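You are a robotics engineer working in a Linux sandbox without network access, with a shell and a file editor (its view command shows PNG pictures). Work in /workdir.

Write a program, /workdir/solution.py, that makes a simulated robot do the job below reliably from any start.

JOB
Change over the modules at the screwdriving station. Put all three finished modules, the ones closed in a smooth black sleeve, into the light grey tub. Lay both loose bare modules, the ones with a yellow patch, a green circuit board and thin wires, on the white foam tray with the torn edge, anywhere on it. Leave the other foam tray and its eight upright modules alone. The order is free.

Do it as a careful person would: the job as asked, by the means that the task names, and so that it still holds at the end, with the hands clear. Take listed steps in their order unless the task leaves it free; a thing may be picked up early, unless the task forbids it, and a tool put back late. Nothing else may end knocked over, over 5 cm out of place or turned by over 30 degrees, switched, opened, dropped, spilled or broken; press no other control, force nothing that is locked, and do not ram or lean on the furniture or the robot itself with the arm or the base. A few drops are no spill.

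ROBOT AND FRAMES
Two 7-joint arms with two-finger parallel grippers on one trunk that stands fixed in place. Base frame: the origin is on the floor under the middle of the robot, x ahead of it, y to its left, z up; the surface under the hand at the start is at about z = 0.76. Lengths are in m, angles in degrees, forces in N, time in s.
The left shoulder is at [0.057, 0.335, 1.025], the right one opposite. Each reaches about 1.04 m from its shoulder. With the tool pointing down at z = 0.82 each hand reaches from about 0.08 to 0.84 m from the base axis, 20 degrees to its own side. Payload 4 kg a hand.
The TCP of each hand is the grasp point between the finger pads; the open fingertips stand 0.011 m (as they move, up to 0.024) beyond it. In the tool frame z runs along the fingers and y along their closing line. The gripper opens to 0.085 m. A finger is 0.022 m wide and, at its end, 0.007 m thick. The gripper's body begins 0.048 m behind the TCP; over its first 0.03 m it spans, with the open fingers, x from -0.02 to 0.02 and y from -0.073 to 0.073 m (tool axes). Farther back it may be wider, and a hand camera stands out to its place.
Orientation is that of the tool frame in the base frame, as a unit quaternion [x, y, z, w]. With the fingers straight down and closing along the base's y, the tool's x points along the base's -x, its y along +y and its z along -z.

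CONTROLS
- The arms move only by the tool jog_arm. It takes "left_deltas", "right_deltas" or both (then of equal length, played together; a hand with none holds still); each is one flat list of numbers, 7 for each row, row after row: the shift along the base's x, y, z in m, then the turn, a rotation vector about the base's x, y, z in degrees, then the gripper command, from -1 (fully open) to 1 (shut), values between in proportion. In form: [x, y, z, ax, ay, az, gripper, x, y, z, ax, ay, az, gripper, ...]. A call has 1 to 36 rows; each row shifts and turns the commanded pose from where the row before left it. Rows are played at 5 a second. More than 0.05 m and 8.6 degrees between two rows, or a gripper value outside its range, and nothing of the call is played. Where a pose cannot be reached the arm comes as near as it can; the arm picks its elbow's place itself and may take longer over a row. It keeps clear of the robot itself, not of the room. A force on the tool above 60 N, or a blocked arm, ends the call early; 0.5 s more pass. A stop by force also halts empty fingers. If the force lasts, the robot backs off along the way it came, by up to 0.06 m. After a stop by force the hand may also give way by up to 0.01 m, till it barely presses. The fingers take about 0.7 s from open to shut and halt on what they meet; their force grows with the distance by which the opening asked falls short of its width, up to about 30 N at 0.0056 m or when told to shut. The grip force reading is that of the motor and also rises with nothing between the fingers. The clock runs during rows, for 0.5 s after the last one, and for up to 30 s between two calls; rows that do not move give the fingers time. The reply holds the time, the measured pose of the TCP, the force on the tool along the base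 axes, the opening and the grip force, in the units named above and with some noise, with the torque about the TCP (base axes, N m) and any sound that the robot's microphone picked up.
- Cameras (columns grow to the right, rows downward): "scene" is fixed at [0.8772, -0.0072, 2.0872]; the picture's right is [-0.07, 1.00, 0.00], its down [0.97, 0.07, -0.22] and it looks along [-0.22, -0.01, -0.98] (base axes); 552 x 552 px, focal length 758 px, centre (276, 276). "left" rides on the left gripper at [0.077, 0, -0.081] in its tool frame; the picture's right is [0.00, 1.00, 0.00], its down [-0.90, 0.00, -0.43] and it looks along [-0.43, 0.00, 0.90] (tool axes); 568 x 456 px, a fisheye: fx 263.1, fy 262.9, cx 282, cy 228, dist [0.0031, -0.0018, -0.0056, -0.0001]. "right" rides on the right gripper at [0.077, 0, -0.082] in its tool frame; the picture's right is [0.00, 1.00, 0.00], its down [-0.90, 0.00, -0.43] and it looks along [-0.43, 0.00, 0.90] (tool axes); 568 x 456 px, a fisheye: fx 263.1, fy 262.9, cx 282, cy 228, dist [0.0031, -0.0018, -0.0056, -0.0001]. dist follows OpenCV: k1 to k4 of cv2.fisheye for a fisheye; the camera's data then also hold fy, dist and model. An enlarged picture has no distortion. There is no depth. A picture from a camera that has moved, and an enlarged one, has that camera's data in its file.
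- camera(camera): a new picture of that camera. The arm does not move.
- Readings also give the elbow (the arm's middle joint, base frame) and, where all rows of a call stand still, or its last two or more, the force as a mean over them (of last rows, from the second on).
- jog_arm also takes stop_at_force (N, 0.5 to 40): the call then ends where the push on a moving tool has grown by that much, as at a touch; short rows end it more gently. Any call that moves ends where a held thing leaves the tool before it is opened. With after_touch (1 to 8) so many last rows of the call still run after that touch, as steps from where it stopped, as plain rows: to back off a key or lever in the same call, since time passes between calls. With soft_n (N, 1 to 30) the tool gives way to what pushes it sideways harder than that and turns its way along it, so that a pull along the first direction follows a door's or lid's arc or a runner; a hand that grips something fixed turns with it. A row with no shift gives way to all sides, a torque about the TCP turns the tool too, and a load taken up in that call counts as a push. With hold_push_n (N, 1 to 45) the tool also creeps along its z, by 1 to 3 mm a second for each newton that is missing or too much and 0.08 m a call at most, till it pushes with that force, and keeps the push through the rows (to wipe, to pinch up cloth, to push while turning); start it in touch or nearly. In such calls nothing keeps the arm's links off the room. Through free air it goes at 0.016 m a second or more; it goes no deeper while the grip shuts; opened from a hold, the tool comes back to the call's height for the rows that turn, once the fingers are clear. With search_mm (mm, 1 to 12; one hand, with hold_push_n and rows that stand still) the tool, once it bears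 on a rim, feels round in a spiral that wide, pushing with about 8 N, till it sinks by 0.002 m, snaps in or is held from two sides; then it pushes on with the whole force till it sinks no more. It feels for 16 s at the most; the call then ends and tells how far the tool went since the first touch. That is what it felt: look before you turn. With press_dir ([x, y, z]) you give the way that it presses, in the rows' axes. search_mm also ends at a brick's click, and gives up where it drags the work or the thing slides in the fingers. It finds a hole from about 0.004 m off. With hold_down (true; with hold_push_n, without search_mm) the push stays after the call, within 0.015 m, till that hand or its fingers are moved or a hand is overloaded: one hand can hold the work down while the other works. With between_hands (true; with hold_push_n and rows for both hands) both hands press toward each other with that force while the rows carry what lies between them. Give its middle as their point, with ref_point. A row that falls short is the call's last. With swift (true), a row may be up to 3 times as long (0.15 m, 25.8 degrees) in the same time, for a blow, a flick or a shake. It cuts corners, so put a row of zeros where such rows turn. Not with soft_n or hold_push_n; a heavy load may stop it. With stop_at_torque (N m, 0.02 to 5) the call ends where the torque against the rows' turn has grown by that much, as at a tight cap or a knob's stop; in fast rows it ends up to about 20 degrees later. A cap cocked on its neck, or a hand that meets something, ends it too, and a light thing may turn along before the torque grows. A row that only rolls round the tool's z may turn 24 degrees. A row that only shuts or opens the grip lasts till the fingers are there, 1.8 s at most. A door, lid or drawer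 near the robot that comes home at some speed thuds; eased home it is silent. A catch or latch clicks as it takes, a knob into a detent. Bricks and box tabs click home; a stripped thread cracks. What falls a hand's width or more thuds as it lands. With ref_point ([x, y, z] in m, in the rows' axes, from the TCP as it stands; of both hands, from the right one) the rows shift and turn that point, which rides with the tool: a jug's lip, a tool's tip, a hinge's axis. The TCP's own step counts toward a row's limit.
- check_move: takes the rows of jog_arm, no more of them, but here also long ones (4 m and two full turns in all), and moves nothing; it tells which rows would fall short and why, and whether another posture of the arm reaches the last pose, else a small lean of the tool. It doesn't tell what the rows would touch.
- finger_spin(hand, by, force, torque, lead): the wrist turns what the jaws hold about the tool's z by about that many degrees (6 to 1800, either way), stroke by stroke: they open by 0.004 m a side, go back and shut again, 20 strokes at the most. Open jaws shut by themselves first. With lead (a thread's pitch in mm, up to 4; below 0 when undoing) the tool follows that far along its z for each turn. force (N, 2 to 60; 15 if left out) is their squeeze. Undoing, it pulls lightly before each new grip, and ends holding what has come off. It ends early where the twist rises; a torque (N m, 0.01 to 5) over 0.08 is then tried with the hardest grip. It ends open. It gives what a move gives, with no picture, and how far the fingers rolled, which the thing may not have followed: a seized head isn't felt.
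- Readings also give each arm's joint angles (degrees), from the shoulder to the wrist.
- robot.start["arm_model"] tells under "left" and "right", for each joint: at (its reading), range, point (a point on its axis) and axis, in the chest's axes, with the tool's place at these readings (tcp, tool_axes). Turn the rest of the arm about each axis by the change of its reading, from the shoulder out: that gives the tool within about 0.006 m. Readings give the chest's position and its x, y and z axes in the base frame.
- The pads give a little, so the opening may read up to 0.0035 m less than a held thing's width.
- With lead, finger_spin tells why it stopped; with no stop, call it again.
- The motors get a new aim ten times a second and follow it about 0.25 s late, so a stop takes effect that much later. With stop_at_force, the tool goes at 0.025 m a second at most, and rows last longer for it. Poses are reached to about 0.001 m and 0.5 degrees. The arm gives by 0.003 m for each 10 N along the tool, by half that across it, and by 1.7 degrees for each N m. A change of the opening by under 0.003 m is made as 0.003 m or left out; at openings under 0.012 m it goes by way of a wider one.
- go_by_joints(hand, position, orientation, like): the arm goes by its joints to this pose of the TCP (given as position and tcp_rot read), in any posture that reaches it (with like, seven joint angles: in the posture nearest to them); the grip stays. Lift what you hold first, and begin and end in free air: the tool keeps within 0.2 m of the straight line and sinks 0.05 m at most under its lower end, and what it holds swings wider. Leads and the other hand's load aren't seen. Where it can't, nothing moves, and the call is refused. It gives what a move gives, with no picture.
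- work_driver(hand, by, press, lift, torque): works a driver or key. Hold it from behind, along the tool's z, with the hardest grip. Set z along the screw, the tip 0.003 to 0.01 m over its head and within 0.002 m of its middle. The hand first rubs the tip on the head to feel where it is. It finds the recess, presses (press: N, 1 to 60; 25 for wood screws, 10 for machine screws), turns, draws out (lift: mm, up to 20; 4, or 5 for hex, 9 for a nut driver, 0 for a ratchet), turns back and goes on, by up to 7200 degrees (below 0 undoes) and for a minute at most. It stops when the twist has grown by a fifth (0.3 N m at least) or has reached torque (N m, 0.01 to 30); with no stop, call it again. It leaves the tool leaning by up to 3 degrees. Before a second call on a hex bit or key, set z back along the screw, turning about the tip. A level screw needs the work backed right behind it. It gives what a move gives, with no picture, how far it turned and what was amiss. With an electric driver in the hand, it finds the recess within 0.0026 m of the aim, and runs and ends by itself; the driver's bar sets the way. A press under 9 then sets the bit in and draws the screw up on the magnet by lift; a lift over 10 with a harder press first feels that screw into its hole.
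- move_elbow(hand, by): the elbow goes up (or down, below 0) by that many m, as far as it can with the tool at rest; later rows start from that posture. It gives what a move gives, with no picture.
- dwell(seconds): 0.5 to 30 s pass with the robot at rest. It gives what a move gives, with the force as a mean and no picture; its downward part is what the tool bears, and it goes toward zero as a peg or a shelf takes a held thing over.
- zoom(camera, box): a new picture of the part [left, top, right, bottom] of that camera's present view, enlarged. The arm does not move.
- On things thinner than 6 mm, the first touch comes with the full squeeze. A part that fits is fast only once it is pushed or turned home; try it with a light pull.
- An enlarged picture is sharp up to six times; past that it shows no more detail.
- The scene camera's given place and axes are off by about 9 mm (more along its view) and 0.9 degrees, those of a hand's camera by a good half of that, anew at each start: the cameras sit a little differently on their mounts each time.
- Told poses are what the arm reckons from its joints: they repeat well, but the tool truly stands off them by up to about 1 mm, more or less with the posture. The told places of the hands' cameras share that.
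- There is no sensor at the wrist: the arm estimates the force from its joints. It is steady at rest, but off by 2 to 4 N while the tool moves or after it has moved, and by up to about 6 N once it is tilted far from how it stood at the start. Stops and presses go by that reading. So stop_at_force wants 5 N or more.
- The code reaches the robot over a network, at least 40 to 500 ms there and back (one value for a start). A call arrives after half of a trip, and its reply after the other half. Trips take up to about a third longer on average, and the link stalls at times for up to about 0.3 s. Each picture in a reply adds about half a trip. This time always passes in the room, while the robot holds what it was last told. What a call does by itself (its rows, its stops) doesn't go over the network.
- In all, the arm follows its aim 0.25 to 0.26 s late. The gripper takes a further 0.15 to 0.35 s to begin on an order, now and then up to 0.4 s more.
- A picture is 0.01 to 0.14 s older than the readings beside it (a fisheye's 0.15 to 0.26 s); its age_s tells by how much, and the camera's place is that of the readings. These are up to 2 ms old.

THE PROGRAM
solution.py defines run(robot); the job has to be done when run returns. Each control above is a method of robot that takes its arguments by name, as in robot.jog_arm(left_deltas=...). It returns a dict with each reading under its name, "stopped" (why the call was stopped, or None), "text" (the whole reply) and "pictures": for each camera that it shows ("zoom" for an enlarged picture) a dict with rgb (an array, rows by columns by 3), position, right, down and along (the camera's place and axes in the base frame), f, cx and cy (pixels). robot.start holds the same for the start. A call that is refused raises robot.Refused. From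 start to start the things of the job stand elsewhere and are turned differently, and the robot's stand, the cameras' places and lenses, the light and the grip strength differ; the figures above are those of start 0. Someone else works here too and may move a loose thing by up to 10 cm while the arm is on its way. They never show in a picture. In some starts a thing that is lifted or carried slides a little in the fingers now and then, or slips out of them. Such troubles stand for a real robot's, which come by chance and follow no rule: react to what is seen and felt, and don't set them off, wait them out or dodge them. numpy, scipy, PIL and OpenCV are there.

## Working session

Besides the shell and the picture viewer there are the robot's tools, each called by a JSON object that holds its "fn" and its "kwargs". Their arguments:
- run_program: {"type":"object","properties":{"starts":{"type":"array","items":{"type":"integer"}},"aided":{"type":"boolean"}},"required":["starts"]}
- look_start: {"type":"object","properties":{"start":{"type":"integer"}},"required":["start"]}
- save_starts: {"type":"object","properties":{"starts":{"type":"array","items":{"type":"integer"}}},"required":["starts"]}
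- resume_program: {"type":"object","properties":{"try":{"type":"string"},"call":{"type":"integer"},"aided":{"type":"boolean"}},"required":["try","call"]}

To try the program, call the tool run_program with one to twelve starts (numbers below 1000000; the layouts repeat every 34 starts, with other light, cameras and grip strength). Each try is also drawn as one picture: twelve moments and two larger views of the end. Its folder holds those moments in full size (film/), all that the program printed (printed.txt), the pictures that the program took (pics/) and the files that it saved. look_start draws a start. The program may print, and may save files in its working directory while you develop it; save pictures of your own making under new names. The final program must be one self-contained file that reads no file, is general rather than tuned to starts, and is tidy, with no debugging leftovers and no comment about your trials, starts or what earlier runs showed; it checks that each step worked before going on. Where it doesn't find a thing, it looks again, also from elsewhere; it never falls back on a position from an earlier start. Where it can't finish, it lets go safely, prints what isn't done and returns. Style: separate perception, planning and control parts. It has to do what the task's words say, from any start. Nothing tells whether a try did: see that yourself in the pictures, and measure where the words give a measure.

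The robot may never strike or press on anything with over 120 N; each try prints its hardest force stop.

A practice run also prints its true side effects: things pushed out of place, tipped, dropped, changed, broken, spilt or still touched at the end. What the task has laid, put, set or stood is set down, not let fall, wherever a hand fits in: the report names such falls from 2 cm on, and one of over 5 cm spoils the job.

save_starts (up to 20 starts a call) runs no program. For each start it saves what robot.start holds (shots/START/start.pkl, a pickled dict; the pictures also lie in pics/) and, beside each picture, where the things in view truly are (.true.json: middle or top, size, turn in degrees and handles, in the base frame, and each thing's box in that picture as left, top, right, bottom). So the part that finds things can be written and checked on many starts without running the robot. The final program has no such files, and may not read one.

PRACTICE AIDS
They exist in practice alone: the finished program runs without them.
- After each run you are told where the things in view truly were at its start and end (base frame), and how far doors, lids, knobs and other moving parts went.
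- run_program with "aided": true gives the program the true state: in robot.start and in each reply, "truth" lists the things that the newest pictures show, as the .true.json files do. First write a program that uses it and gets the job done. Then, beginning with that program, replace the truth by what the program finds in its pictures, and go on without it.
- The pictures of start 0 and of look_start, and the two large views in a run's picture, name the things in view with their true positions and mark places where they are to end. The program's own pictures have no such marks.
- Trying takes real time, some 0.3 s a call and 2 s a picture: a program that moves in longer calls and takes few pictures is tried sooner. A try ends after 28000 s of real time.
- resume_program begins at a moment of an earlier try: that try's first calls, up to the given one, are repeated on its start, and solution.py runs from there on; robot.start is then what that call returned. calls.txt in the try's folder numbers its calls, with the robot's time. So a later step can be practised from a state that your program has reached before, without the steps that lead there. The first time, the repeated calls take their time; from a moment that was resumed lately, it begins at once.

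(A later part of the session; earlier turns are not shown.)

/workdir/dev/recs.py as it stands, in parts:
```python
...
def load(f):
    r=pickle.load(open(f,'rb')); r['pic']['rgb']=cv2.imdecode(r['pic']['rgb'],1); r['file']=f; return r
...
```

```bash
cd /workdir && cat runs/007_start0/log.txt | cut -c1-420
```

```text
  [0] left TRUTH [sleeved(0.8588,-0.1532,-87.0,z0.774,L0.00), tub(0.8160,0.1020,-87.0,z0.760,L0.00), sleeved(0.9208,-0.1062,-87.0,z0.774,L0.00), sleeved(0.6405,-0.0378,132.0,z0.760,L0.00), bare(0.6340,0.1601,104.0,z0.760,L0.00), tray(0.8695,-0.1230,-1.0,z0.760,L0.00), bare(0.5688,0.0446,-154.0,z0.760,L0.00)]
mount [-0.6  8.   0.2] [-0.24  0.07  0.09] 0.9151 0.0608
  [1] left TRUTH [sleeved(0.8588,-0.1532,-87.0,z0.774,L0.00), tub(0.8160,0.1020,-87.0,z0.760,L0.00), sleeved(0.9208,-0.1062,-87.0,z0.774,L0.00), sleeved(0.6405,-0.0378,132.0,z0.760,L0.00), bare(0.6340,0.1601,104.0,z0.760,L0.00), tray(0.8695,-0.1230,-1.0,z0.760,L0.00), bare(0.5688,0.0446,-154.0,z0.760,L0.00)]
station tub(0.8174,0.1013,92.8,z0.760,L0.67) tray(0.8708,-0.1262,-0.8,z0.760,L0.65)
  [2] right TRUTH [sleeved(0.8588,-0.1532,-87.0,z0.774,L0.00), tub(0.8160,0.1020,-87.0,z0.760,L0.00), sleeved(0.9208,-0.1062,-87.0,z0.774,L0.00), sleeved(0.6405,-0.0378,132.0,z0.760,L0.00), bare(0.6340,0.1601,104.0,z0.760,L0.00), tray(0.8695,-0.1230,-1.0,z0.760,L0.00), bare(0.5688,0.0446,-154.0,z0.760,L0.00)]
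mount [-1.4  3.2 -9. ] [-0.41  0.33  0.08] 0.9236 0.0408
  [3] right TRUTH [sleeved(0.8588,-0.1532,-87.0,z0.774,L0.00), tub(0.8160,0.1020,-87.0,z0.760,L0.00), sleeved(0.9208,-0.1062,-87.0,z0.774,L0.00), sleeved(0.6405,-0.0378,132.0,z0.760,L0.00), bare(0.6340,0.1601,104.0,z0.760,L0.00), tray(0.8695,-0.1230,-1.0,z0.760,L0.00), bare(0.5688,0.0446,-154.0,z0.760,L0.00)]
station tub(0.8160,0.1032,93.0,z0.760,L0.61) tray(0.8704,-0.1245,-0.3,z0.760,L0.63)
  [4] scene TRUTH [sleeved(0.8588,-0.1532,-87.0,z0.774,L0.00), tub(0.8160,0.1020,-87.0,z0.760,L0.00), sleeved(0.9208,-0.1062,-87.0,z0.774,L0.00), sleeved(0.6405,-0.0378,132.0,z0.760,L0.00), bare(0.6340,0.1601,104.0,z0.760,L0.00), tray(0.8695,-0.1230,-1.0,z0.760,L0.00), bare(0.5688,0.0446,-154.0,z0.760,L0.00)]
scene gaps [[-0.0079, 0.004], [-0.0065, 0.002]]
  [5] scene TRUTH [sleeved(0.8588,-0.1532,-87.0,z0.774,L0.00), tub(0.8160,0.1020,-87.0,z0.760,L0.00), sleeved(0.9208,-0.1062,-87.0,z0.774,L0.00), sleeved(0.6405,-0.0378,132.0,z0.760,L0.00), bare(0.6340,0.1601,104.0,z0.760,L0.00), tray(0.8695,-0.1230,-1.0,z0.760,L0.00), bare(0.5688,0.0446,-154.0,z0.760,L0.00)]
  [6] scene
found [sleeved(0.6425,-0.0368,132.4,z0.760,L0.73)]
  [7] scene
found [sleeved(0.5649,0.0396,-152.7,z0.760,L0.18), sleeved(0.6346,0.1678,103.9,z0.760,L0.17), bare(0.5724,0.0450,-154.7,z0.760,L0.55), bare(0.6365,0.1590,104.4,z0.760,L0.52)]
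  [8] scene
found [sleeved(0.8586,-0.1506,-86.5,z0.774,L0.62), sleeved(0.9204,-0.1038,-87.4,z0.774,L0.55), sleeved(0.7258,-0.3206,-137.7,z0.760,L0.22)]
  [9] scene
found []
survey [sleeved(0.6425,-0.0368,132.4,z0.760,L0.73), sleeved(0.8586,-0.1506,-86.5,z0.774,L0.62), sleeved(0.9204,-0.1038,-87.4,z0.774,L0.55), bare(0.5724,0.0450,-154.7,z0.760,L0.55), bare(0.6365,0.1590,104.4,z0.760,L0.52)] tub(0.8166,0.1021,92.7,z0.760,L0.83) tray(0.8696,-0.1236,-0.6,z0.760,L0.60)
move sleeved(0.6425,-0.0368,132.4,z0.760,L0.73) left lean 24 heading -48 layout 0.2 t 37.0
  [10] left TRUTH [sleeved(0.8588,-0.1532,-87.0,z0.774,L0.00), tub(0.8160,0.1020,-87.0,z0.760,L0.00), sleeved(0.9208,-0.1062,-87.0,z0.774,L0.00), sleeved(0.6405,-0.0378,132.0,z0.760,L0.00), bare(0.6340,0.1601,104.0,z0.760,L0.00), tray(0.8695,-0.1230,-1.0,z0.760,L0.00), bare(0.5688,0.0446,-154.0,z0.760,L0.00)]
found [sleeved(0.6399,-0.0391,132.2,z0.760,L0.74)]
grip 0.0353 0.0354
  [11] left TRUTH [sleeved(0.8588,-0.1532,-87.0,z0.774,L0.00), tub(0.8160,0.1020,-87.0,z0.760,L0.00), sleeved(0.9208,-0.1062,-87.0,z0.774,L0.00), sleeved(0.7558,0.1252,-177.0,z0.805,L0.00), bare(0.6340,0.1601,104.0,z0.760,L0.00), tray(0.8695,-0.1230,-1.0,z0.760,L0.00), bare(0.5688,0.0446,-154.0,z0.760,L0.00)]
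held sleeved(0.7553,0.1241,-177.0,z0.806,L0.63)
found []
spot layout sleeved(0.8144,0.1267,-177.0,z0.764,L0.00) 0.1971 slid -0.0003
touch 0.0005 False
  [12] scene TRUTH [sleeved(0.8588,-0.1532,-87.0,z0.774,L0.00), tub(0.8150,0.1040,-88.0,z0.760,L0.00), sleeved(0.9208,-0.1062,-87.0,z0.774,L0.00), sleeved(0.8158,0.1430,180.0,z0.764,L0.00), bare(0.6340,0.1601,104.0,z0.760,L0.00), tray(0.8695,-0.1230,-1.0,z0.760,L0.00), bare(0.5688,0.0446,-154.0,z0.760,L0.00)]
  [13] scene
found []
  [14] scene
found [sleeved(0.5649,0.0396,-152.9,z0.760,L0.18), sleeved(0.6346,0.1678,104.0,z0.760,L0.17), bare(0.5724,0.0450,-154.8,z0.760,L0.55), bare(0.6366,0.1590,104.4,z0.760,L0.52)]
  [15] scene
found [sleeved(0.8586,-0.1506,-86.5,z0.774,L0.62), sleeved(0.9204,-0.1038,-87.2,z0.774,L0.55), sleeved(0.7259,-0.3206,-137.9,z0.760,L0.21)]
  [16] scene
found [sleeved(0.8162,0.1420,179.9,z0.764,L0.65), bare(0.8252,0.1413,-179.2,z0.764,L0.17)]
survey [sleeved(0.8162,0.1420,179.9,z0.764,L0.65), sleeved(0.8586,-0.1506,-86.5,z0.774,L0.62), sleeved(0.9204,-0.1038,-87.2,z0.774,L0.55), bare(0.5724,0.0450,-154.8,z0.760,L0.55), bare(0.6366,0.1590,104.4,z0.760,L0.52)] tub(0.8160,0.1034,92.3,z0.760,L0.85) tray(0.8696,-0.1236,-0.6,z0.760,L0.60)
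move sleeved(0.9204,-0.1038,-87.2,z0.774,L0.55) right lean 42 heading 3 layout 1.7 t 100.6
  [17] right TRUTH [sleeved(0.8588,-0.1532,-87.0,z0.774,L0.00), tub(0.8150,0.1040,-88.0,z0.760,L0.00), sleeved(0.9208,-0.1062,-87.0,z0.774,L0.00), sleeved(0.8158,0.1430,180.0,z0.764,L0.00), bare(0.6340,0.1601,104.0,z0.760,L0.00), tray(0.8695,-0.1230,-1.0,z0.760,L0.00), bare(0.5688,0.0446,-154.0,z0.760,L0.00)]
found [sleeved(0.9208,-0.1046,-86.9,z0.774,L0.45)]
grip 0.0392 0.039
  [18] right TRUTH [sleeved(0.8588,-0.1532,-87.0,z0.774,L0.00), tub(0.8150,0.1040,-88.0,z0.760,L0.00), sleeved(0.7779,0.0828,-88.0,z0.807,L0.00), sleeved(0.8158,0.1430,180.0,z0.764,L0.00), bare(0.6340,0.1601,104.0,z0.760,L0.00), tray(0.8695,-0.1230,-1.0,z0.760,L0.00), bare(0.5688,0.0446,-154.0,z0.760,L0.00)]
held sleeved(0.7768,0.0840,-88.2,z0.806,L0.52)
found [sleeved(0.8152,0.1435,-179.9,z0.764,L0.53), bare(0.8242,0.1426,-179.3,z0.764,L0.15)]
spot layout sleeved(0.8367,0.0867,-87.5,z0.764,L0.00) 0.2294 slid -0.0002
   stopped: stopped in row 17 (right hand): the force on the tool changed by as much as was asked; the commanded pose now lies on the row's line, as far along as the tool got t 149.0
touch -0.0004 True
  [19] scene TRUTH [sleeved(0.8588,-0.1532,-87.0,z0.774,L0.00), tub(0.8160,0.1030,-88.0,z0.760,L0.00), sleeved(0.8369,0.0858,-88.0,z0.764,L0.00), sleeved(0.8158,0.1430,180.0,z0.764,L0.00), bare(0.6340,0.1601,104.0,z0.760,L0.00), tray(0.8695,-0.1230,-1.0,z0.760,L0.00), bare(0.5688,0.0446,-154.0,z0.760,L0.00)]
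  [20] scene
found []
  [21] scene
found [sleeved(0.5649,0.0396,-152.7,z0.760,L0.18), sleeved(0.6346,0.1678,103.9,z0.760,L0.17), bare(0.5724,0.0450,-154.8,z0.760,L0.55), bare(0.6365,0.1590,104.3,z0.760,L0.52)]
  [22] scene
found [sleeved(0.8586,-0.1506,-86.6,z0.774,L0.61), sleeved(0.7259,-0.3206,-138.1,z0.760,L0.21)]
  [23] scene
found [sleeved(0.8164,0.1419,179.9,z0.764,L0.65), sleeved(0.8372,0.0857,-87.7,z0.764,L0.59), bare(0.8254,0.1412,-179.3,z0.764,L0.17)]
survey [sleeved(0.8164,0.1419,179.9,z0.764,L0.65), sleeved(0.8586,-0.1506,-86.6,z0.774,L0.61), sleeved(0.8372,0.0857,-87.7,z0.764,L0.59), bare(0.5724,0.0450,-154.8,z0.760,L0.55), bare(0.6365,0.1590,104.3,z0.760,L0.52)] tub(0.8162,0.1033,92.3,z0.760,L0.85) tray(0.8696,-0.1236,-0.6,z0.760,L0.68)
move sleeved(0.8586,-0.1506,-86.6,z0.774,L0.61) right lean 30 heading 3 layout 4.1 t 158.4
  [24] right TRUTH [sleeved(0.8588,-0.1532,-87.0,z0.774,L0.00), tub(0.8160,0.1030,-88.0,z0.760,L0.00), sleeved(0.8369,0.0858,-88.0,z0.764,L0.00), sleeved(0.8158,0.1430,180.0,z0.764,L0.00), bare(0.6340,0.1601,104.0,z0.760,L0.00), tray(0.8695,-0.1230,-1.0,z0.760,L0.00), bare(0.5688,0.0446,-154.0,z0.760,L0.00)]
found [sleeved(0.8582,-0.1519,-86.5,z0.774,L0.62), bare(0.8583,-0.1427,-86.0,z0.774,L0.16)]
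grip 0.0409 0.039
  [25] right TRUTH [sleeved(0.7386,0.0788,-84.0,z0.804,L8.00), tub(0.8160,0.1030,-88.0,z0.760,L0.00), sleeved(0.8369,0.0858,-88.0,z0.764,L0.00), sleeved(0.8158,0.1430,180.0,z0.764,L0.00), bare(0.6340,0.1601,104.0,z0.760,L0.00), tray(0.8705,-0.1230,-1.0,z0.760,L0.00), bare(0.5688,0.0446,-154.0,z0.760,L0.00)]
held sleeved(0.7374,0.0786,-83.8,z0.806,L0.62)
found [sleeved(0.8364,0.0867,-87.5,z0.764,L0.58), sleeved(0.8153,0.1433,180.0,z0.764,L0.56)]
spot layout sleeved(0.7968,0.0835,-84.6,z0.764,L0.00) 0.9142 slid -0.0013
   stopped: stopped in row 17 (right hand): the force on the tool changed by as much as was asked; the commanded pose now lies on the row's line, as far along as the tool got t 204.4
touch 0.0008 True
  [26] scene TRUTH [sleeved(0.7986,0.0838,-84.0,z0.764,L0.00), tub(0.8150,0.1030,-88.0,z0.760,L0.00), sleeved(0.8369,0.0858,-88.0,z0.764,L0.00), sleeved(0.8168,0.1420,180.0,z0.764,L0.00), bare(0.6340,0.1601,104.0,z0.760,L0.00), tray(0.8705,-0.1230,-1.0,z0.760,L0.00), bare(0.5688,0.0446,-154.0,z0.760,L0.00)]
  [27] scene
found []
  [28] scene
found [sleeved(0.5649,0.0396,-152.7,z0.760,L0.17), sleeved(0.6346,0.1678,104.1,z0.760,L0.17), bare(0.5724,0.0450,-154.8,z0.760,L0.55), bare(0.6366,0.1590,104.4,z0.760,L0.52)]
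  [29] scene
found [sleeved(0.7258,-0.3206,-137.7,z0.760,L0.21)]
  [30] scene
found [sleeved(0.8165,0.1418,179.9,z0.764,L0.65), sleeved(0.8372,0.0855,-87.3,z0.764,L0.61), sleeved(0.7994,0.0834,-83.5,z0.764,L0.65), sleeved(0.8007,0.0602,90.8,z0.764,L0.16), bare(0.8254,0.1411,-179.3,z0.764,L0.18)]
survey [sleeved(0.8165,0.1418,179.9,z0.764,L0.65), sleeved(0.7994,0.0834,-83.5,z0.764,L0.65), sleeved(0.8372,0.0855,-87.3,z0.764,L0.61), bare(0.5724,0.0450,-154.8,z0.760,L0.55), bare(0.6366,0.1590,104.4,z0.760,L0.52)] tub(0.8161,0.1032,92.0,z0.760,L0.85) tray(0.8698,-0.1236,-0.6,z0.760,L0.70)
move bare(0.5724,0.0450,-154.8,z0.760,L0.55) right lean 30 heading 25 tray 0.4 t 213.5
  [31] right TRUTH [sleeved(0.7986,0.0838,-84.0,z0.764,L0.00), tub(0.8150,0.1030,-88.0,z0.760,L0.00), sleeved(0.8369,0.0858,-88.0,z0.764,L0.00), sleeved(0.8168,0.1420,180.0,z0.764,L0.00), bare(0.6340,0.1601,104.0,z0.760,L0.00), tray(0.8705,-0.1230,-1.0,z0.760,L0.00), bare(0.5688,0.0446,-154.0,z0.760,L0.00)]
found [sleeved(0.5597,0.0402,-154.2,z0.760,L0.15), bare(0.5676,0.0443,-154.9,z0.760,L0.53)]
grip 0.0353 0.0354
  [32] right TRUTH [sleeved(0.7986,0.0838,-84.0,z0.764,L0.00), tub(0.8150,0.1030,-88.0,z0.760,L0.00), sleeved(0.8369,0.0858,-88.0,z0.764,L0.00), sleeved(0.8168,0.1420,180.0,z0.764,L0.00), bare(0.6340,0.1601,104.0,z0.760,L0.00), tray(0.8705,-0.1230,-1.0,z0.760,L0.00), bare(0.8340,-0.1540,-180.0,z0.806,L0.00)]
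held bare(0.8329,-0.1528,-179.3,z0.806,L0.39)
found []
spot tray bare(0.8674,-0.1002,179.8,z0.774,L0.00) 0.2983 slid 0.0009
   stopped: stopped in row 15 (right hand): the force on the tool changed by as much as was asked; the commanded pose now lies on the row's line, as far along as the tool got t 262.9
touch -0.0005 True
  [33] scene TRUTH [sleeved(0.7986,0.0838,-84.0,z0.764,L0.00), tub(0.8150,0.1030,-88.0,z0.760,L0.00), sleeved(0.8369,0.0858,-88.0,z0.764,L0.00), sleeved(0.8168,0.1420,180.0,z0.764,L0.00), bare(0.6340,0.1601,104.0,z0.760,L0.00), tray(0.8705,-0.1230,-1.0,z0.760,L0.00), bare(0.8690,-0.1020,-180.0,z0.774,L0.00)]
  [34] scene
found []
  [35] scene
found [sleeved(0.6347,0.1678,104.1,z0.760,L0.17), bare(0.6366,0.1590,104.4,z0.760,L0.52)]
  [36] scene
found [sleeved(0.7258,-0.3206,-137.6,z0.760,L0.21), bare(0.8690,-0.1001,-179.3,z0.774,L0.35)]
  [37] scene
found [sleeved(0.8165,0.1418,179.9,z0.764,L0.66), sleeved(0.8371,0.0855,-87.3,z0.764,L0.60), sleeved(0.7994,0.0834,-83.6,z0.764,L0.64), sleeved(0.8007,0.0602,90.9,z0.764,L0.17), bare(0.8254,0.1410,-179.3,z0.764,L0.18)]
survey [sleeved(0.8165,0.1418,179.9,z0.764,L0.66), sleeved(0.7994,0.0834,-83.6,z0.764,L0.64), sleeved(0.8371,0.0855,-87.3,z0.764,L0.60), bare(0.6366,0.1590,104.4,z0.760,L0.52), bare(0.8690,-0.1001,-179.3,z0.774,L0.35)] tub(0.8161,0.1032,92.0,z0.760,L0.85) tray(0.8698,-0.1235,-0.6,z0.760,L0.67)
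move bare(0.6366,0.1590,104.4,z0.760,L0.52) right lean 39 heading 104 tray 2.1 t 271.6
  [38] right TRUTH [sleeved(0.7986,0.0838,-84.0,z0.764,L0.00), tub(0.8150,0.1030,-88.0,z0.760,L0.00), sleeved(0.8369,0.0858,-88.0,z0.764,L0.00), sleeved(0.8168,0.1420,180.0,z0.764,L0.00), bare(0.6340,0.1601,104.0,z0.760,L0.00), tray(0.8705,-0.1230,-1.0,z0.760,L0.00), bare(0.8690,-0.1020,-180.0,z0.774,L0.00)]
found [bare(0.6327,0.1613,104.0,z0.760,L0.37)]
grip 0.0347 0.0354
  [39] right TRUTH [sleeved(0.7986,0.0838,-84.0,z0.764,L0.00), tub(0.8150,0.1030,-88.0,z0.760,L0.00), sleeved(0.8369,0.0858,-88.0,z0.764,L0.00), sleeved(0.8168,0.1420,180.0,z0.764,L0.00), bare(0.7755,-0.1570,0.0,z0.806,L0.00), tray(0.8705,-0.1230,-1.0,z0.760,L0.00), bare(0.8690,-0.1020,-180.0,z0.774,L0.00)]
held bare(0.7743,-0.1547,0.7,z0.806,L0.60)
found [sleeved(0.8126,-0.1341,-179.6,z0.774,L0.16), sleeved(0.8336,-0.1341,-177.6,z0.774,L0.22), bare(0.8683,-0.1010,179.9,z0.774,L0.47)]
spot tray bare(0.8345,-0.1579,-0.5,z0.774,L0.00) 0.9036 slid -0.0009
   stopped: stopped in row 15 (right hand): the force on the tool changed by as much as was asked; the commanded pose now lies on the row's line, as far along as the tool got t 323.2
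touch -0.0003 True
  [40] scene TRUTH [sleeved(0.7986,0.0838,-84.0,z0.764,L0.00), tub(0.8150,0.1030,-88.0,z0.760,L0.00), sleeved(0.8369,0.0858,-88.0,z0.764,L0.00), sleeved(0.8168,0.1420,180.0,z0.764,L0.00), bare(0.8345,-0.1580,0.0,z0.774,L0.00), tray(0.8705,-0.1230,-1.0,z0.760,L0.00), bare(0.8690,-0.1020,-180.0,z0.774,L0.00)]
  [41] scene
found []
  [42] scene
found []
  [43] scene
found [sleeved(0.7259,-0.3206,-137.9,z0.760,L0.21), bare(0.8346,-0.1556,0.5,z0.774,L0.37), bare(0.8691,-0.1000,-179.1,z0.774,L0.35)]
  [44] scene
found [sleeved(0.8165,0.1418,179.9,z0.764,L0.65), sleeved(0.8372,0.0855,-87.3,z0.764,L0.61), sleeved(0.7994,0.0834,-83.5,z0.764,L0.65), sleeved(0.8007,0.0602,90.8,z0.764,L0.17), bare(0.8254,0.1410,-179.3,z0.764,L0.18)]
survey [sleeved(0.8165,0.1418,179.9,z0.764,L0.65), sleeved(0.7994,0.0834,-83.5,z0.764,L0.65), sleeved(0.8372,0.0855,-87.3,z0.764,L0.61), bare(0.8346,-0.1556,0.5,z0.774,L0.37), bare(0.8691,-0.1000,-179.1,z0.774,L0.35)] tub(0.8161,0.1032,92.0,z0.760,L0.85) tray(0.8698,-0.1235,-0.6,z0.760,L0.64)
```

View /workdir/runs/007_start0/film.png

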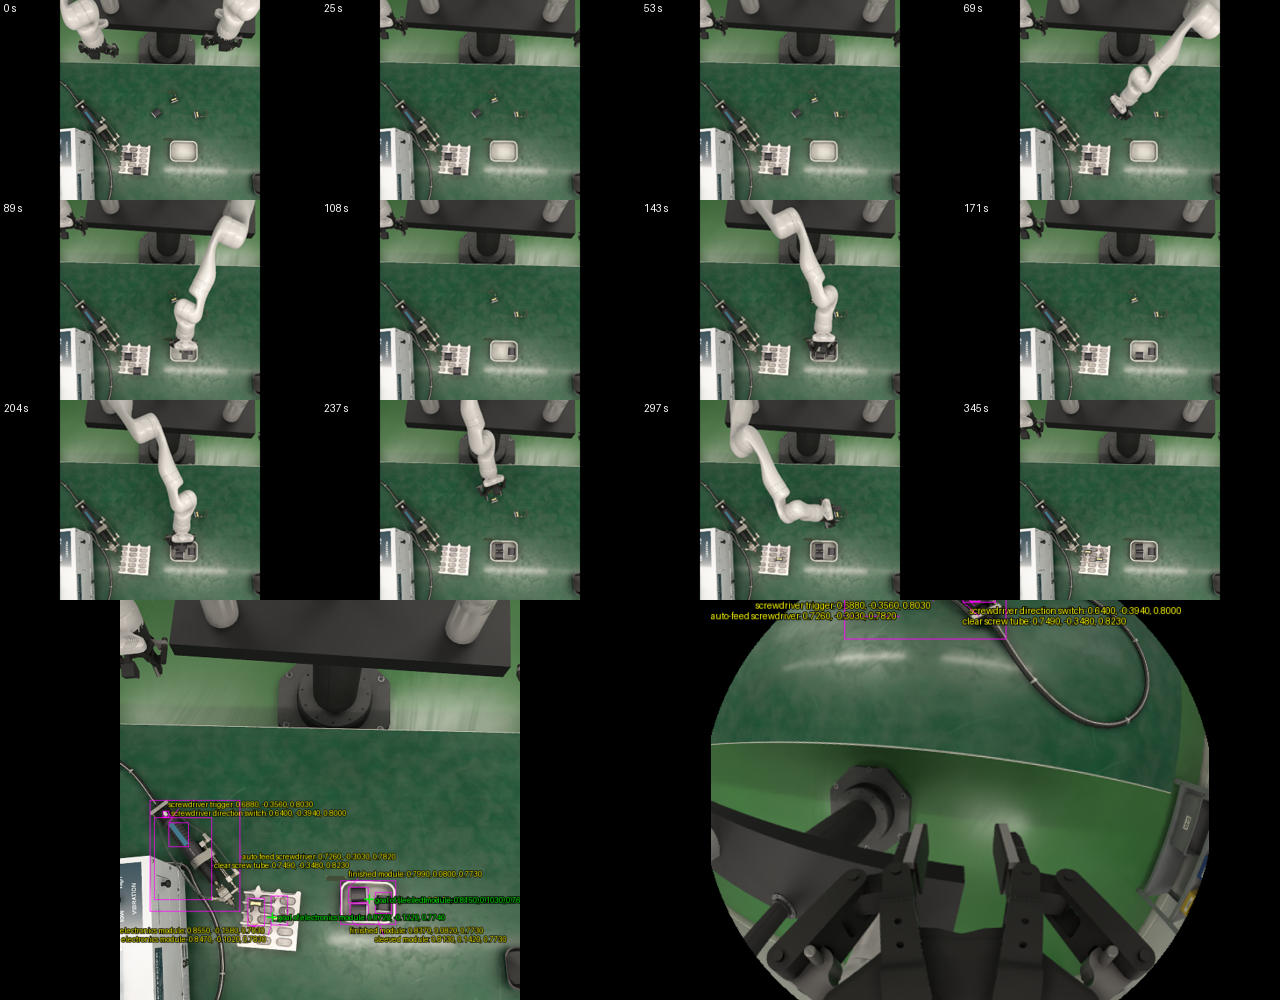

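```bash
cd /workdir && cat > dev/summ.py <<'EOF'
import sys,re,glob
for d in sys.argv[1:]:
    print('==',d)
    out=[]
    for l in open(d+'/log.txt'):
        l=l.rstrip()
        if l.startswith('  [') or l.startswith('found') or l.startswith('station') : continue
        if l.startswith('   stopped'):
            if 'as much as was asked' in l: continue
            out.append(l[:150]); continue
        if l.startswith('survey'):
            m=re.findall(r'(sleeved|bare|tub|tray)\([^)]*L([\d.]+)\)',l)
            out.append('S['+' '.join(k[0:2]+v[1:] for k,v in m)+']'); continue
        if l.startswith('move'):
            m=re.match(r'move (\w+)\(([-\d.]+),([-\d.]+),([-\d.]+)[^)]*\) (.*)',l)
            out.append(f'\n  {m[1]} {float(m[2]):.3f},{float(m[3]):.3f},{float(m[4]):.0f} '+m[5].replace('heading ','h').replace('lean ','l')); continue
        if l.startswith('held'):
            out.append('held'+l[l.index(',L')+2:-1]); continue
        if l.startswith('spot'):
            out.append(re.sub(r'(sleeved|bare)\([^)]*\) ','',l)); continue
        if l.startswith('mount'):
            out.append('mount '+' '.join(l.split()[-2:])); continue
        out.append(l[:200])
    print(' | '.join(out))
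EOF
python dev/summ.py runs/007_start1; grep -l "upright\|other foam\|full" shots/*/pics/*.true.json | head -3; python - <<'EOF'
import json,glob,collections
c=collections.defaultdict(list)
for f in glob.glob('/workdir/shots/*/pics/*.true.json'):
    t=json.load(open(f))
    for x in (t['things'] if isinstance(t,dict) else t):
        c[x['name']].append(x.get('centre') or x.get('top'))
import numpy as np
for k,v in c.items():
    v=np.array([a for a in v if a]); print(k,len(v),v.min(0) if len(v) else '',v.max(0) if len(v) else '')
EOF
```

```text
== runs/007_start1
mount 0.8688 0.0666 | mount 0.8899 0.059 | scene gaps [[0.0056, 0.0003], [0.0035, -0.0006]] | S[sl.72 sl.62 sl.54 ba.50 ba.50 tu.87 tr.64] | 
  sleeved 0.643,-0.094,-48 left l24 h-48 layout 0.2 t 39.3 | grip 0.0352 0.0354 | held0.54 | spot layout 0.1963 slid -0.0002 | touch 0.0005 True | S[sl.61 sl.55 sl.53 ba.50 ba.50 tu.87 tr.64] | 
  sleeved 0.840,-0.209,-95 right l30 h-5 layout 1.4 t 114.2 | grip 0.0392 0.039 | held0.55 | spot layout 0.2338 slid 0.0001 | touch 0.001 True | S[sl.61 sl.55 sl.55 ba.50 ba.50 tu.87 tr.73] | 
  sleeved 0.773,-0.247,-94 right l30 h-4 layout 4.7 t 179.6 | grip 0.0392 0.039 | held0.62 | spot layout 0.3683 slid -0.0005 | touch 0.0004 True | S[sl.61 sl.58 sl.54 ba.50 ba.50 tu.87 tr.75] | 
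  bare 0.518,-0.056,-2 right l24 h-2 tray 0.3 t 246.3 | grip 0.0352 0.0354 | held0.58 | spot tray 0.0656 slid -0.0002 | touch 0.0013 True | S[sl.61 sl.58 sl.54 ba.50 ba.33 tu.87 tr.72] | 
  bare 0.470,0.024,104 right l24 h103 tray 1.0 t 307.8 | grip 0.0348 0.0354 | held0.64 | spot tray 0.707 slid -0.0002 | touch -0.0001 True | S[sl.61 sl.58 sl.54 ba.33 ba.33 tu.87 tr.69]
finished module 120 [ 0.743 -0.301  0.783] [ 0.921 -0.072  0.783]
pass tub 60 [ 0.726 -0.038  0.777] [0.834 0.141 0.777]
sleeved module 60 [ 0.487 -0.203  0.769] [ 0.712 -0.019  0.769]
electronics module 120 [ 0.428 -0.141  0.769] [0.748 0.185 0.769]
torn foam tray 72 [ 0.754 -0.269  0.767] [ 0.871 -0.084  0.774]
screwdriver direction switch 60 [ 0.491 -0.498  0.8  ] [ 0.64  -0.354  0.8  ]
screwdriver trigger 60 [ 0.544 -0.468  0.803] [ 0.688 -0.316  0.803]
auto-feed screwdriver 57 [ 0.59  -0.422  0.782] [ 0.726 -0.269  0.782]
clear screw tube 57 [ 0.605 -0.471  0.823] [ 0.749 -0.315  0.823]
separator door 51 [ 0.722 -0.466  0.974] [ 0.863 -0.291  0.974]
vibration dial 30 [ 0.707 -0.532  1.068] [ 0.826 -0.367  1.068]
screwdriver hose bundle 33 [ 0.609 -0.547  0.767] [ 0.739 -0.424  0.767]
feeder power switch 18 [ 0.69  -0.545  1.075] [ 0.835 -0.425  1.075]
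tape strip 33 [ 0.673 -0.089  0.76 ] [0.774 0.066 0.76 ]
counter reset button 12 [ 0.778 -0.548  1.062] [ 0.843 -0.425  1.062]
screw feeder 9 [ 0.823 -0.53   0.91 ] [ 0.899 -0.459  0.91 ]
screw hopper 3 [ 0.929 -0.515  1.03 ] [ 0.929 -0.515  1.03 ]
```

{"fn": "run_program", "kwargs": {"starts": [2,3,4,5,6,7], "aided": true}}

```text
start 2: the program ran to its end; ended at 381 s after 125 calls; force stops 0; side effects: none; picture: runs/008_start2/film.png
truly, at the start (base frame, m): finished module middle [0.775, -0.133, 0.783], turned -91.0 degrees; pass tub middle [0.75, 0.129, 0.777], turned -91.0 degrees; finished module middle [0.84, -0.09, 0.783], turned -91.0 degrees; sleeved module middle [0.491, -0.066, 0.769], turned 154.0 degrees; electronics module middle [0.491, 0.099, 0.769], turned 77.0 degrees; torn foam tray top [0.789, -0.099, 0.774], turned -95.0 degrees; electronics module middle [0.593, 0.048, 0.769], turned -176.0 degrees; screwdriver trigger middle [0.59, -0.319, 0.803], turned to -0.0 degrees (shut 0.0, open 3.0); screwdriver direction switch middle [0.54, -0.355, 0.8], slid to -0.004 (shut -0.004, open 0.004); clear screw tube middle [0.651, -0.316, 0.823]; separator door middle [0.767, -0.299, 0.974], turned to 0.0 degrees (shut 0.0, open 110.0); auto-feed screwdriver middle [0.632, -0.269, 0.782], turned -141.0 degrees; vibration dial middle [0.757, -0.367, 1.068], turned to -0.0 degrees (shut -110.0, open 110.0); counter reset button middle [0.798, -0.425, 1.062], slid to -0.0 (shut 0.0, open 0.002); tape strip middle [0.692, 0.057, 0.76], turned -92.0 degrees; screwdriver hose bundle middle [0.664, -0.432, 0.767]
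truly, at the end (base frame, m): finished module middle [0.731, 0.109, 0.773], turned -91.0 degrees; pass tub middle [0.749, 0.131, 0.777], turned -92.0 degrees; finished module middle [0.77, 0.107, 0.773], turned -92.0 degrees; sleeved module middle [0.748, 0.168, 0.773], turned 177.0 degrees; electronics module middle [0.806, -0.133, 0.783], turned -6.0 degrees; torn foam tray top [0.789, -0.099, 0.774], turned -95.0 degrees; electronics module middle [0.79, -0.078, 0.783], turned 177.0 degrees; screwdriver direction switch middle [0.54, -0.355, 0.8], slid to -0.004 (shut -0.004, open 0.004); screwdriver trigger middle [0.59, -0.319, 0.803], turned to -0.0 degrees (shut 0.0, open 3.0); clear screw tube middle [0.651, -0.316, 0.823]; auto-feed screwdriver middle [0.632, -0.269, 0.782], turned -141.0 degrees; screwdriver hose bundle middle [0.664, -0.432, 0.767]; separator door middle [0.767, -0.299, 0.974], turned to 0.0 degrees (shut 0.0, open 110.0); module holder middle [0.681, 0.63, 0.775], turned -88.0 degrees
truly, parts that move: screwdriver trigger turns from 0 (shut) to 3 (open) degrees: -0 at the start, -0 to -0 on the way, -0 at the end; screwdriver direction switch slides from -4 (shut) to 4 (open) mm: -4 at the start, -4 to -4 on the way, -4 at the end; separator door turns from 0 (shut) to 110 (open) degrees: 0 at the start, 0 to 0 on the way, 0 at the end; vibration dial turns from -110 (shut) to 110 (open) degrees: -0 at the start, -0 to -0 on the way, -0 at the end; counter reset button slides from 0 (shut) to 2 (open) mm: -0 at the start, -0 to -0 on the way, -0 at the end; manual feed button slides from 0 (shut) to 2 (open) mm: -0 at the start, -0 to -0 on the way, -0 at the end; change bit button slides from 0 (shut) to 2 (open) mm: -0 at the start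, -0 to -0 on the way, -0 at the end
Done: three modules in the tub, two on the tray.
cpu 147

start 3: the program ran to its end; ended at 375 s after 117 calls; force stops 0; side effects: none; picture: runs/008_start3/film.png
truly, at the start (base frame, m): finished module middle [0.844, -0.214, 0.783], turned -91.0 degrees; pass tub middle [0.819, 0.048, 0.777], turned -91.0 degrees; finished module middle [0.909, -0.171, 0.783], turned -91.0 degrees; sleeved module middle [0.644, -0.136, 0.769], turned -57.0 degrees; electronics module middle [0.646, 0.071, 0.769], turned -157.0 degrees; torn foam tray top [0.859, -0.18, 0.774], turned -95.0 degrees; electronics module middle [0.612, -0.04, 0.769], turned -96.0 degrees; screwdriver direction switch middle [0.609, -0.435, 0.8], slid to -0.004 (shut -0.004, open 0.004); screwdriver trigger middle [0.659, -0.4, 0.803], turned to -0.0 degrees (shut 0.0, open 3.0); auto-feed screwdriver middle [0.701, -0.35, 0.782], turned -141.0 degrees; clear screw tube middle [0.72, -0.397, 0.823]; separator door middle [0.836, -0.38, 0.974], turned to 0.0 degrees (shut 0.0, open 110.0); vibration dial middle [0.826, -0.447, 1.068], turned to -0.0 degrees (shut -110.0, open 110.0); screwdriver hose bundle middle [0.733, -0.513, 0.767]
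truly, at the end (base frame, m): finished module middle [0.801, 0.025, 0.773], turned -92.0 degrees; pass tub middle [0.819, 0.049, 0.777], turned -92.0 degrees; finished module middle [0.84, 0.026, 0.773], turned -92.0 degrees; sleeved module middle [0.826, 0.087, 0.773], turned -5.0 degrees; electronics module middle [0.86, -0.159, 0.783], turned 176.0 degrees; torn foam tray top [0.858, -0.18, 0.774], turned -95.0 degrees; electronics module middle [0.879, -0.214, 0.783], turned 176.0 degrees; screwdriver direction switch middle [0.609, -0.435, 0.8], slid to -0.004 (shut -0.004, open 0.004); screwdriver trigger middle [0.659, -0.4, 0.803], turned to -0.0 degrees (shut 0.0, open 3.0); auto-feed screwdriver middle [0.701, -0.35, 0.782], turned -141.0 degrees; clear screw tube middle [0.72, -0.397, 0.823]; screwdriver hose bundle middle [0.733, -0.513, 0.767]
truly, parts that move: screwdriver direction switch slides from -4 (shut) to 4 (open) mm: -4 at the start, -4 to -4 on the way, -4 at the end; screwdriver trigger turns from 0 (shut) to 3 (open) degrees: -0 at the start, -0 to -0 on the way, -0 at the end; separator door turns from 0 (shut) to 110 (open) degrees: 0 at the start, 0 to 0 on the way, 0 at the end; vibration dial turns from -110 (shut) to 110 (open) degrees: -0 at the start, -0 to -0 on the way, -0 at the end; manual feed button slides from 0 (shut) to 2 (open) mm: -0 at the start, -0 to -0 on the way, -0 at the end; change bit button slides from 0 (shut) to 2 (open) mm: -0 at the start, -0 to -0 on the way, -0 at the end
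Done: three modules in the tub, two on the tray.
cpu 160

start 4: the program ran to its end; ended at 468 s after 163 calls; force stops 0; side effects: none; picture: runs/008_start4/film.png
truly, at the start (base frame, m): finished module middle [0.814, -0.198, 0.783], turned -90.0 degrees; pass tub middle [0.784, 0.063, 0.777], turned -90.0 degrees; finished module middle [0.878, -0.154, 0.783], turned -90.0 degrees; sleeved module middle [0.666, -0.109, 0.769], turned 148.0 degrees; electronics module middle [0.503, 0.039, 0.769], turned 114.0 degrees; torn foam tray top [0.828, -0.164, 0.774], turned -94.0 degrees; electronics module middle [0.561, -0.101, 0.769], turned -165.0 degrees; screwdriver trigger middle [0.633, -0.389, 0.803], turned to -0.0 degrees (shut 0.0, open 3.0); screwdriver direction switch middle [0.583, -0.425, 0.8], slid to -0.004 (shut -0.004, open 0.004); clear screw tube middle [0.694, -0.384, 0.823]; auto-feed screwdriver middle [0.674, -0.337, 0.782], turned -140.0 degrees; separator door middle [0.809, -0.365, 0.974], turned to 0.0 degrees (shut 0.0, open 110.0); vibration dial middle [0.801, -0.432, 1.068], turned to -0.0 degrees (shut -110.0, open 110.0); counter reset button middle [0.843, -0.49, 1.062], slid to -0.0 (shut 0.0, open 0.002)
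truly, at the end (base frame, m): finished module middle [0.766, 0.039, 0.773], turned -90.0 degrees; pass tub middle [0.784, 0.063, 0.777], turned -90.0 degrees; finished module middle [0.806, 0.04, 0.773], turned -90.0 degrees; sleeved module middle [0.783, 0.101, 0.773], turned 174.0 degrees; electronics module middle [0.797, -0.194, 0.783], turned -3.0 degrees; torn foam tray top [0.828, -0.164, 0.774], turned -93.0 degrees; electronics module middle [0.827, -0.145, 0.783], turned 178.0 degrees; screwdriver direction switch middle [0.583, -0.425, 0.8], slid to -0.004 (shut -0.004, open 0.004); screwdriver trigger middle [0.633, -0.389, 0.803], turned to -0.0 degrees (shut 0.0, open 3.0); auto-feed screwdriver middle [0.674, -0.337, 0.782], turned -140.0 degrees; clear screw tube middle [0.694, -0.384, 0.823]; screwdriver hose bundle middle [0.71, -0.5, 0.767]
truly, parts that move: screwdriver trigger turns from 0 (shut) to 3 (open) degrees: -0 at the start, -0 to -0 on the way, -0 at the end; screwdriver direction switch slides from -4 (shut) to 4 (open) mm: -4 at the start, -4 to -4 on the way, -4 at the end; separator door turns from 0 (shut) to 110 (open) degrees: 0 at the start, 0 to 0 on the way, 0 at the end; vibration dial turns from -110 (shut) to 110 (open) degrees: -0 at the start, -0 to -0 on the way, -0 at the end; counter reset button slides from 0 (shut) to 2 (open) mm: -0 at the start, -0 to -0 on the way, -0 at the end; manual feed button slides from 0 (shut) to 2 (open) mm: -0 at the start, -0 to -0 on the way, -0 at the end; change bit button slides from 0 (shut) to 2 (open) mm: -0 at the start, -0 to -0 on the way, -0 at the end
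The sleeved module slipped out of the left hand; looking for it.
The bare module slipped out of the right hand; looking for it.
Done: three modules in the tub, two on the tray.
cpu 212

start 5: the program ran to its end; ended at 359 s after 120 calls; force stops 0; side effects: none; picture: runs/008_start5/film.png
truly, at the start (base frame, m): finished module middle [0.82, -0.284, 0.783], turned -95.0 degrees; pass tub middle [0.812, -0.022, 0.777], turned -95.0 degrees; finished module middle [0.888, -0.246, 0.783], turned -95.0 degrees; sleeved module middle [0.712, -0.172, 0.769], turned -7.0 degrees; electronics module middle [0.713, 0.128, 0.769], turned -2.0 degrees; torn foam tray top [0.837, -0.252, 0.774], turned -99.0 degrees; electronics module middle [0.719, -0.022, 0.769], turned 89.0 degrees; screwdriver trigger middle [0.623, -0.458, 0.803], turned to -0.0 degrees (shut 0.0, open 3.0); screwdriver direction switch middle [0.571, -0.49, 0.8], slid to -0.004 (shut -0.004, open 0.004); auto-feed screwdriver middle [0.668, -0.411, 0.782], turned -145.0 degrees; clear screw tube middle [0.684, -0.459, 0.823]; separator door middle [0.801, -0.45, 0.974], turned to 0.0 degrees (shut 0.0, open 110.0); tape strip middle [0.75, -0.089, 0.76], turned -96.0 degrees; torn foam tray middle [0.831, -0.252, 0.767], turned -99.0 degrees
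truly, at the end (base frame, m): finished module middle [0.792, -0.043, 0.773], turned -89.0 degrees; pass tub middle [0.812, -0.022, 0.777], turned -95.0 degrees; finished module middle [0.832, -0.045, 0.773], turned -95.0 degrees; sleeved module middle [0.822, 0.014, 0.773], turned -9.0 degrees; electronics module middle [0.838, -0.231, 0.783], turned -8.0 degrees; torn foam tray top [0.837, -0.251, 0.774], turned -98.0 degrees; electronics module middle [0.831, -0.283, 0.783], turned -8.0 degrees; screwdriver direction switch middle [0.571, -0.49, 0.8], slid to -0.004 (shut -0.004, open 0.004); screwdriver trigger middle [0.623, -0.458, 0.803], turned to -0.0 degrees (shut 0.0, open 3.0); auto-feed screwdriver middle [0.668, -0.411, 0.782], turned -145.0 degrees; clear screw tube middle [0.684, -0.459, 0.823]; screwdriver hose bundle middle [0.69, -0.576, 0.767]
truly, parts that move: screwdriver trigger turns from 0 (shut) to 3 (open) degrees: -0 at the start, -0 to -0 on the way, -0 at the end; screwdriver direction switch slides from -4 (shut) to 4 (open) mm: -4 at the start, -4 to -4 on the way, -4 at the end; separator door turns from 0 (shut) to 110 (open) degrees: 0 at the start, 0 to 0 on the way, 0 at the end; manual feed button slides from 0 (shut) to 2 (open) mm: -0 at the start, -0 to -0 on the way, -0 at the end; change bit button slides from 0 (shut) to 2 (open) mm: -0 at the start, -0 to -0 on the way, -0 at the end
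Done: three modules in the tub, two on the tray.
cpu 158

start 6: the program ran to its end; ended at 347 s after 129 calls; force stops 0; side effects: none; picture: runs/008_start6/film.png
truly, at the start (base frame, m): finished module middle [0.802, -0.197, 0.783], turned -91.0 degrees; pass tub middle [0.777, 0.064, 0.777], turned -91.0 degrees; finished module middle [0.867, -0.154, 0.783], turned -91.0 degrees; sleeved module middle [0.616, -0.079, 0.769], turned -66.0 degrees; electronics module middle [0.593, 0.177, 0.769], turned 97.0 degrees; torn foam tray top [0.817, -0.163, 0.774], turned -95.0 degrees; electronics module middle [0.523, -0.026, 0.769], turned -113.0 degrees; screwdriver direction switch middle [0.567, -0.419, 0.8], slid to -0.004 (shut -0.004, open 0.004); screwdriver trigger middle [0.617, -0.384, 0.803], turned to -0.0 degrees (shut 0.0, open 3.0); clear screw tube middle [0.678, -0.38, 0.823]; auto-feed screwdriver middle [0.659, -0.333, 0.782], turned -141.0 degrees; separator door middle [0.794, -0.364, 0.974], turned to 0.0 degrees (shut 0.0, open 110.0); tape strip middle [0.719, -0.007, 0.76], turned -92.0 degrees
truly, at the end (base frame, m): finished module middle [0.76, 0.044, 0.773], turned -91.0 degrees; pass tub middle [0.777, 0.067, 0.777], turned -92.0 degrees; finished module middle [0.798, 0.044, 0.773], turned -91.0 degrees; sleeved module middle [0.782, 0.103, 0.773], turned -4.0 degrees; electronics module middle [0.786, -0.193, 0.783], turned -5.0 degrees; torn foam tray top [0.817, -0.163, 0.774], turned -95.0 degrees; electronics module middle [0.817, -0.142, 0.783], turned 176.0 degrees; screwdriver direction switch middle [0.567, -0.419, 0.8], slid to -0.004 (shut -0.004, open 0.004); screwdriver trigger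 middle [0.617, -0.384, 0.803], turned to -0.0 degrees (shut 0.0, open 3.0); auto-feed screwdriver middle [0.659, -0.333, 0.782], turned -141.0 degrees; clear screw tube middle [0.678, -0.38, 0.823]; screwdriver hose bundle middle [0.691, -0.496, 0.767]
truly, parts that move: screwdriver direction switch slides from -4 (shut) to 4 (open) mm: -4 at the start, -4 to -4 on the way, -4 at the end; screwdriver trigger turns from 0 (shut) to 3 (open) degrees: -0 at the start, -0 to -0 on the way, -0 at the end; separator door turns from 0 (shut) to 110 (open) degrees: 0 at the start, 0 to 0 on the way, 0 at the end; manual feed button slides from 0 (shut) to 2 (open) mm: -0 at the start, -0 to -0 on the way, -0 at the end; change bit button slides from 0 (shut) to 2 (open) mm: -0 at the start, -0 to -0 on the way, -0 at the end
Done: three modules in the tub, two on the tray.
cpu 145

start 7: the program ran to its end; ended at 398 s after 136 calls; force stops 0; side effects: none; picture: runs/008_start7/film.png
truly, at the start (base frame, m): finished module middle [0.804, -0.208, 0.783], turned -92.0 degrees; pass tub middle [0.781, 0.054, 0.777], turned -92.0 degrees; finished module middle [0.87, -0.166, 0.783], turned -92.0 degrees; sleeved module middle [0.495, -0.121, 0.769], turned -97.0 degrees; electronics module middle [0.671, 0.185, 0.769], turned 45.0 degrees; torn foam tray top [0.819, -0.174, 0.774], turned -95.0 degrees; electronics module middle [0.552, -0.037, 0.769], turned 87.0 degrees; screwdriver direction switch middle [0.568, -0.428, 0.8], slid to -0.004 (shut -0.004, open 0.004); screwdriver trigger middle [0.618, -0.393, 0.803], turned to -0.0 degrees (shut 0.0, open 3.0); clear screw tube middle [0.679, -0.39, 0.823]; auto-feed screwdriver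 middle [0.66, -0.343, 0.782], turned -142.0 degrees; separator door middle [0.795, -0.374, 0.974], turned to 0.0 degrees (shut 0.0, open 110.0); feeder power switch middle [0.757, -0.512, 1.075], turned to 24.0 degrees (shut -24.0, open 24.0); tape strip middle [0.723, -0.017, 0.76], turned -92.0 degrees; counter reset button middle [0.825, -0.5, 1.062], slid to -0.0 (shut 0.0, open 0.002); screwdriver hose bundle middle [0.692, -0.507, 0.767]
truly, at the end (base frame, m): finished module middle [0.761, 0.032, 0.773], turned -91.0 degrees; pass tub middle [0.781, 0.054, 0.777], turned -92.0 degrees; finished module middle [0.8, 0.031, 0.773], turned -92.0 degrees; sleeved module middle [0.789, 0.092, 0.773], turned -6.0 degrees; electronics module middle [0.816, -0.153, 0.783], turned -6.0 degrees; torn foam tray top [0.819, -0.174, 0.774], turned -95.0 degrees; electronics module middle [0.813, -0.207, 0.783], turned -5.0 degrees; screwdriver direction switch middle [0.568, -0.428, 0.8], slid to -0.004 (shut -0.004, open 0.004); screwdriver trigger middle [0.618, -0.393, 0.803], turned to -0.0 degrees (shut 0.0, open 3.0); auto-feed screwdriver middle [0.66, -0.343, 0.782], turned -142.0 degrees; clear screw tube middle [0.679, -0.39, 0.823]; screwdriver hose bundle middle [0.692, -0.507, 0.767]; separator door middle [0.795, -0.374, 0.974], turned to 0.0 degrees (shut 0.0, open 110.0); module holder middle [0.715, 0.556, 0.775], turned -89.0 degrees
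truly, parts that move: screwdriver direction switch slides from -4 (shut) to 4 (open) mm: -4 at the start, -4 to -4 on the way, -4 at the end; screwdriver trigger turns from 0 (shut) to 3 (open) degrees: -0 at the start, -0 to -0 on the way, -0 at the end; separator door turns from 0 (shut) to 110 (open) degrees: 0 at the start, 0 to 0 on the way, 0 at the end; feeder power switch turns from -24 (shut) to 24 (open) degrees: 24 at the start, 24 to 24 on the way, 24 at the end; counter reset button slides from 0 (shut) to 2 (open) mm: -0 at the start, -0 to -0 on the way, -0 at the end; manual feed button slides from 0 (shut) to 2 (open) mm: -0 at the start, -0 to -0 on the way, -0 at the end; change bit button slides from 0 (shut) to 2 (open) mm: -0 at the start, -0 to -0 on the way, -0 at the end
Done: three modules in the tub, two on the tray.
cpu 181
```

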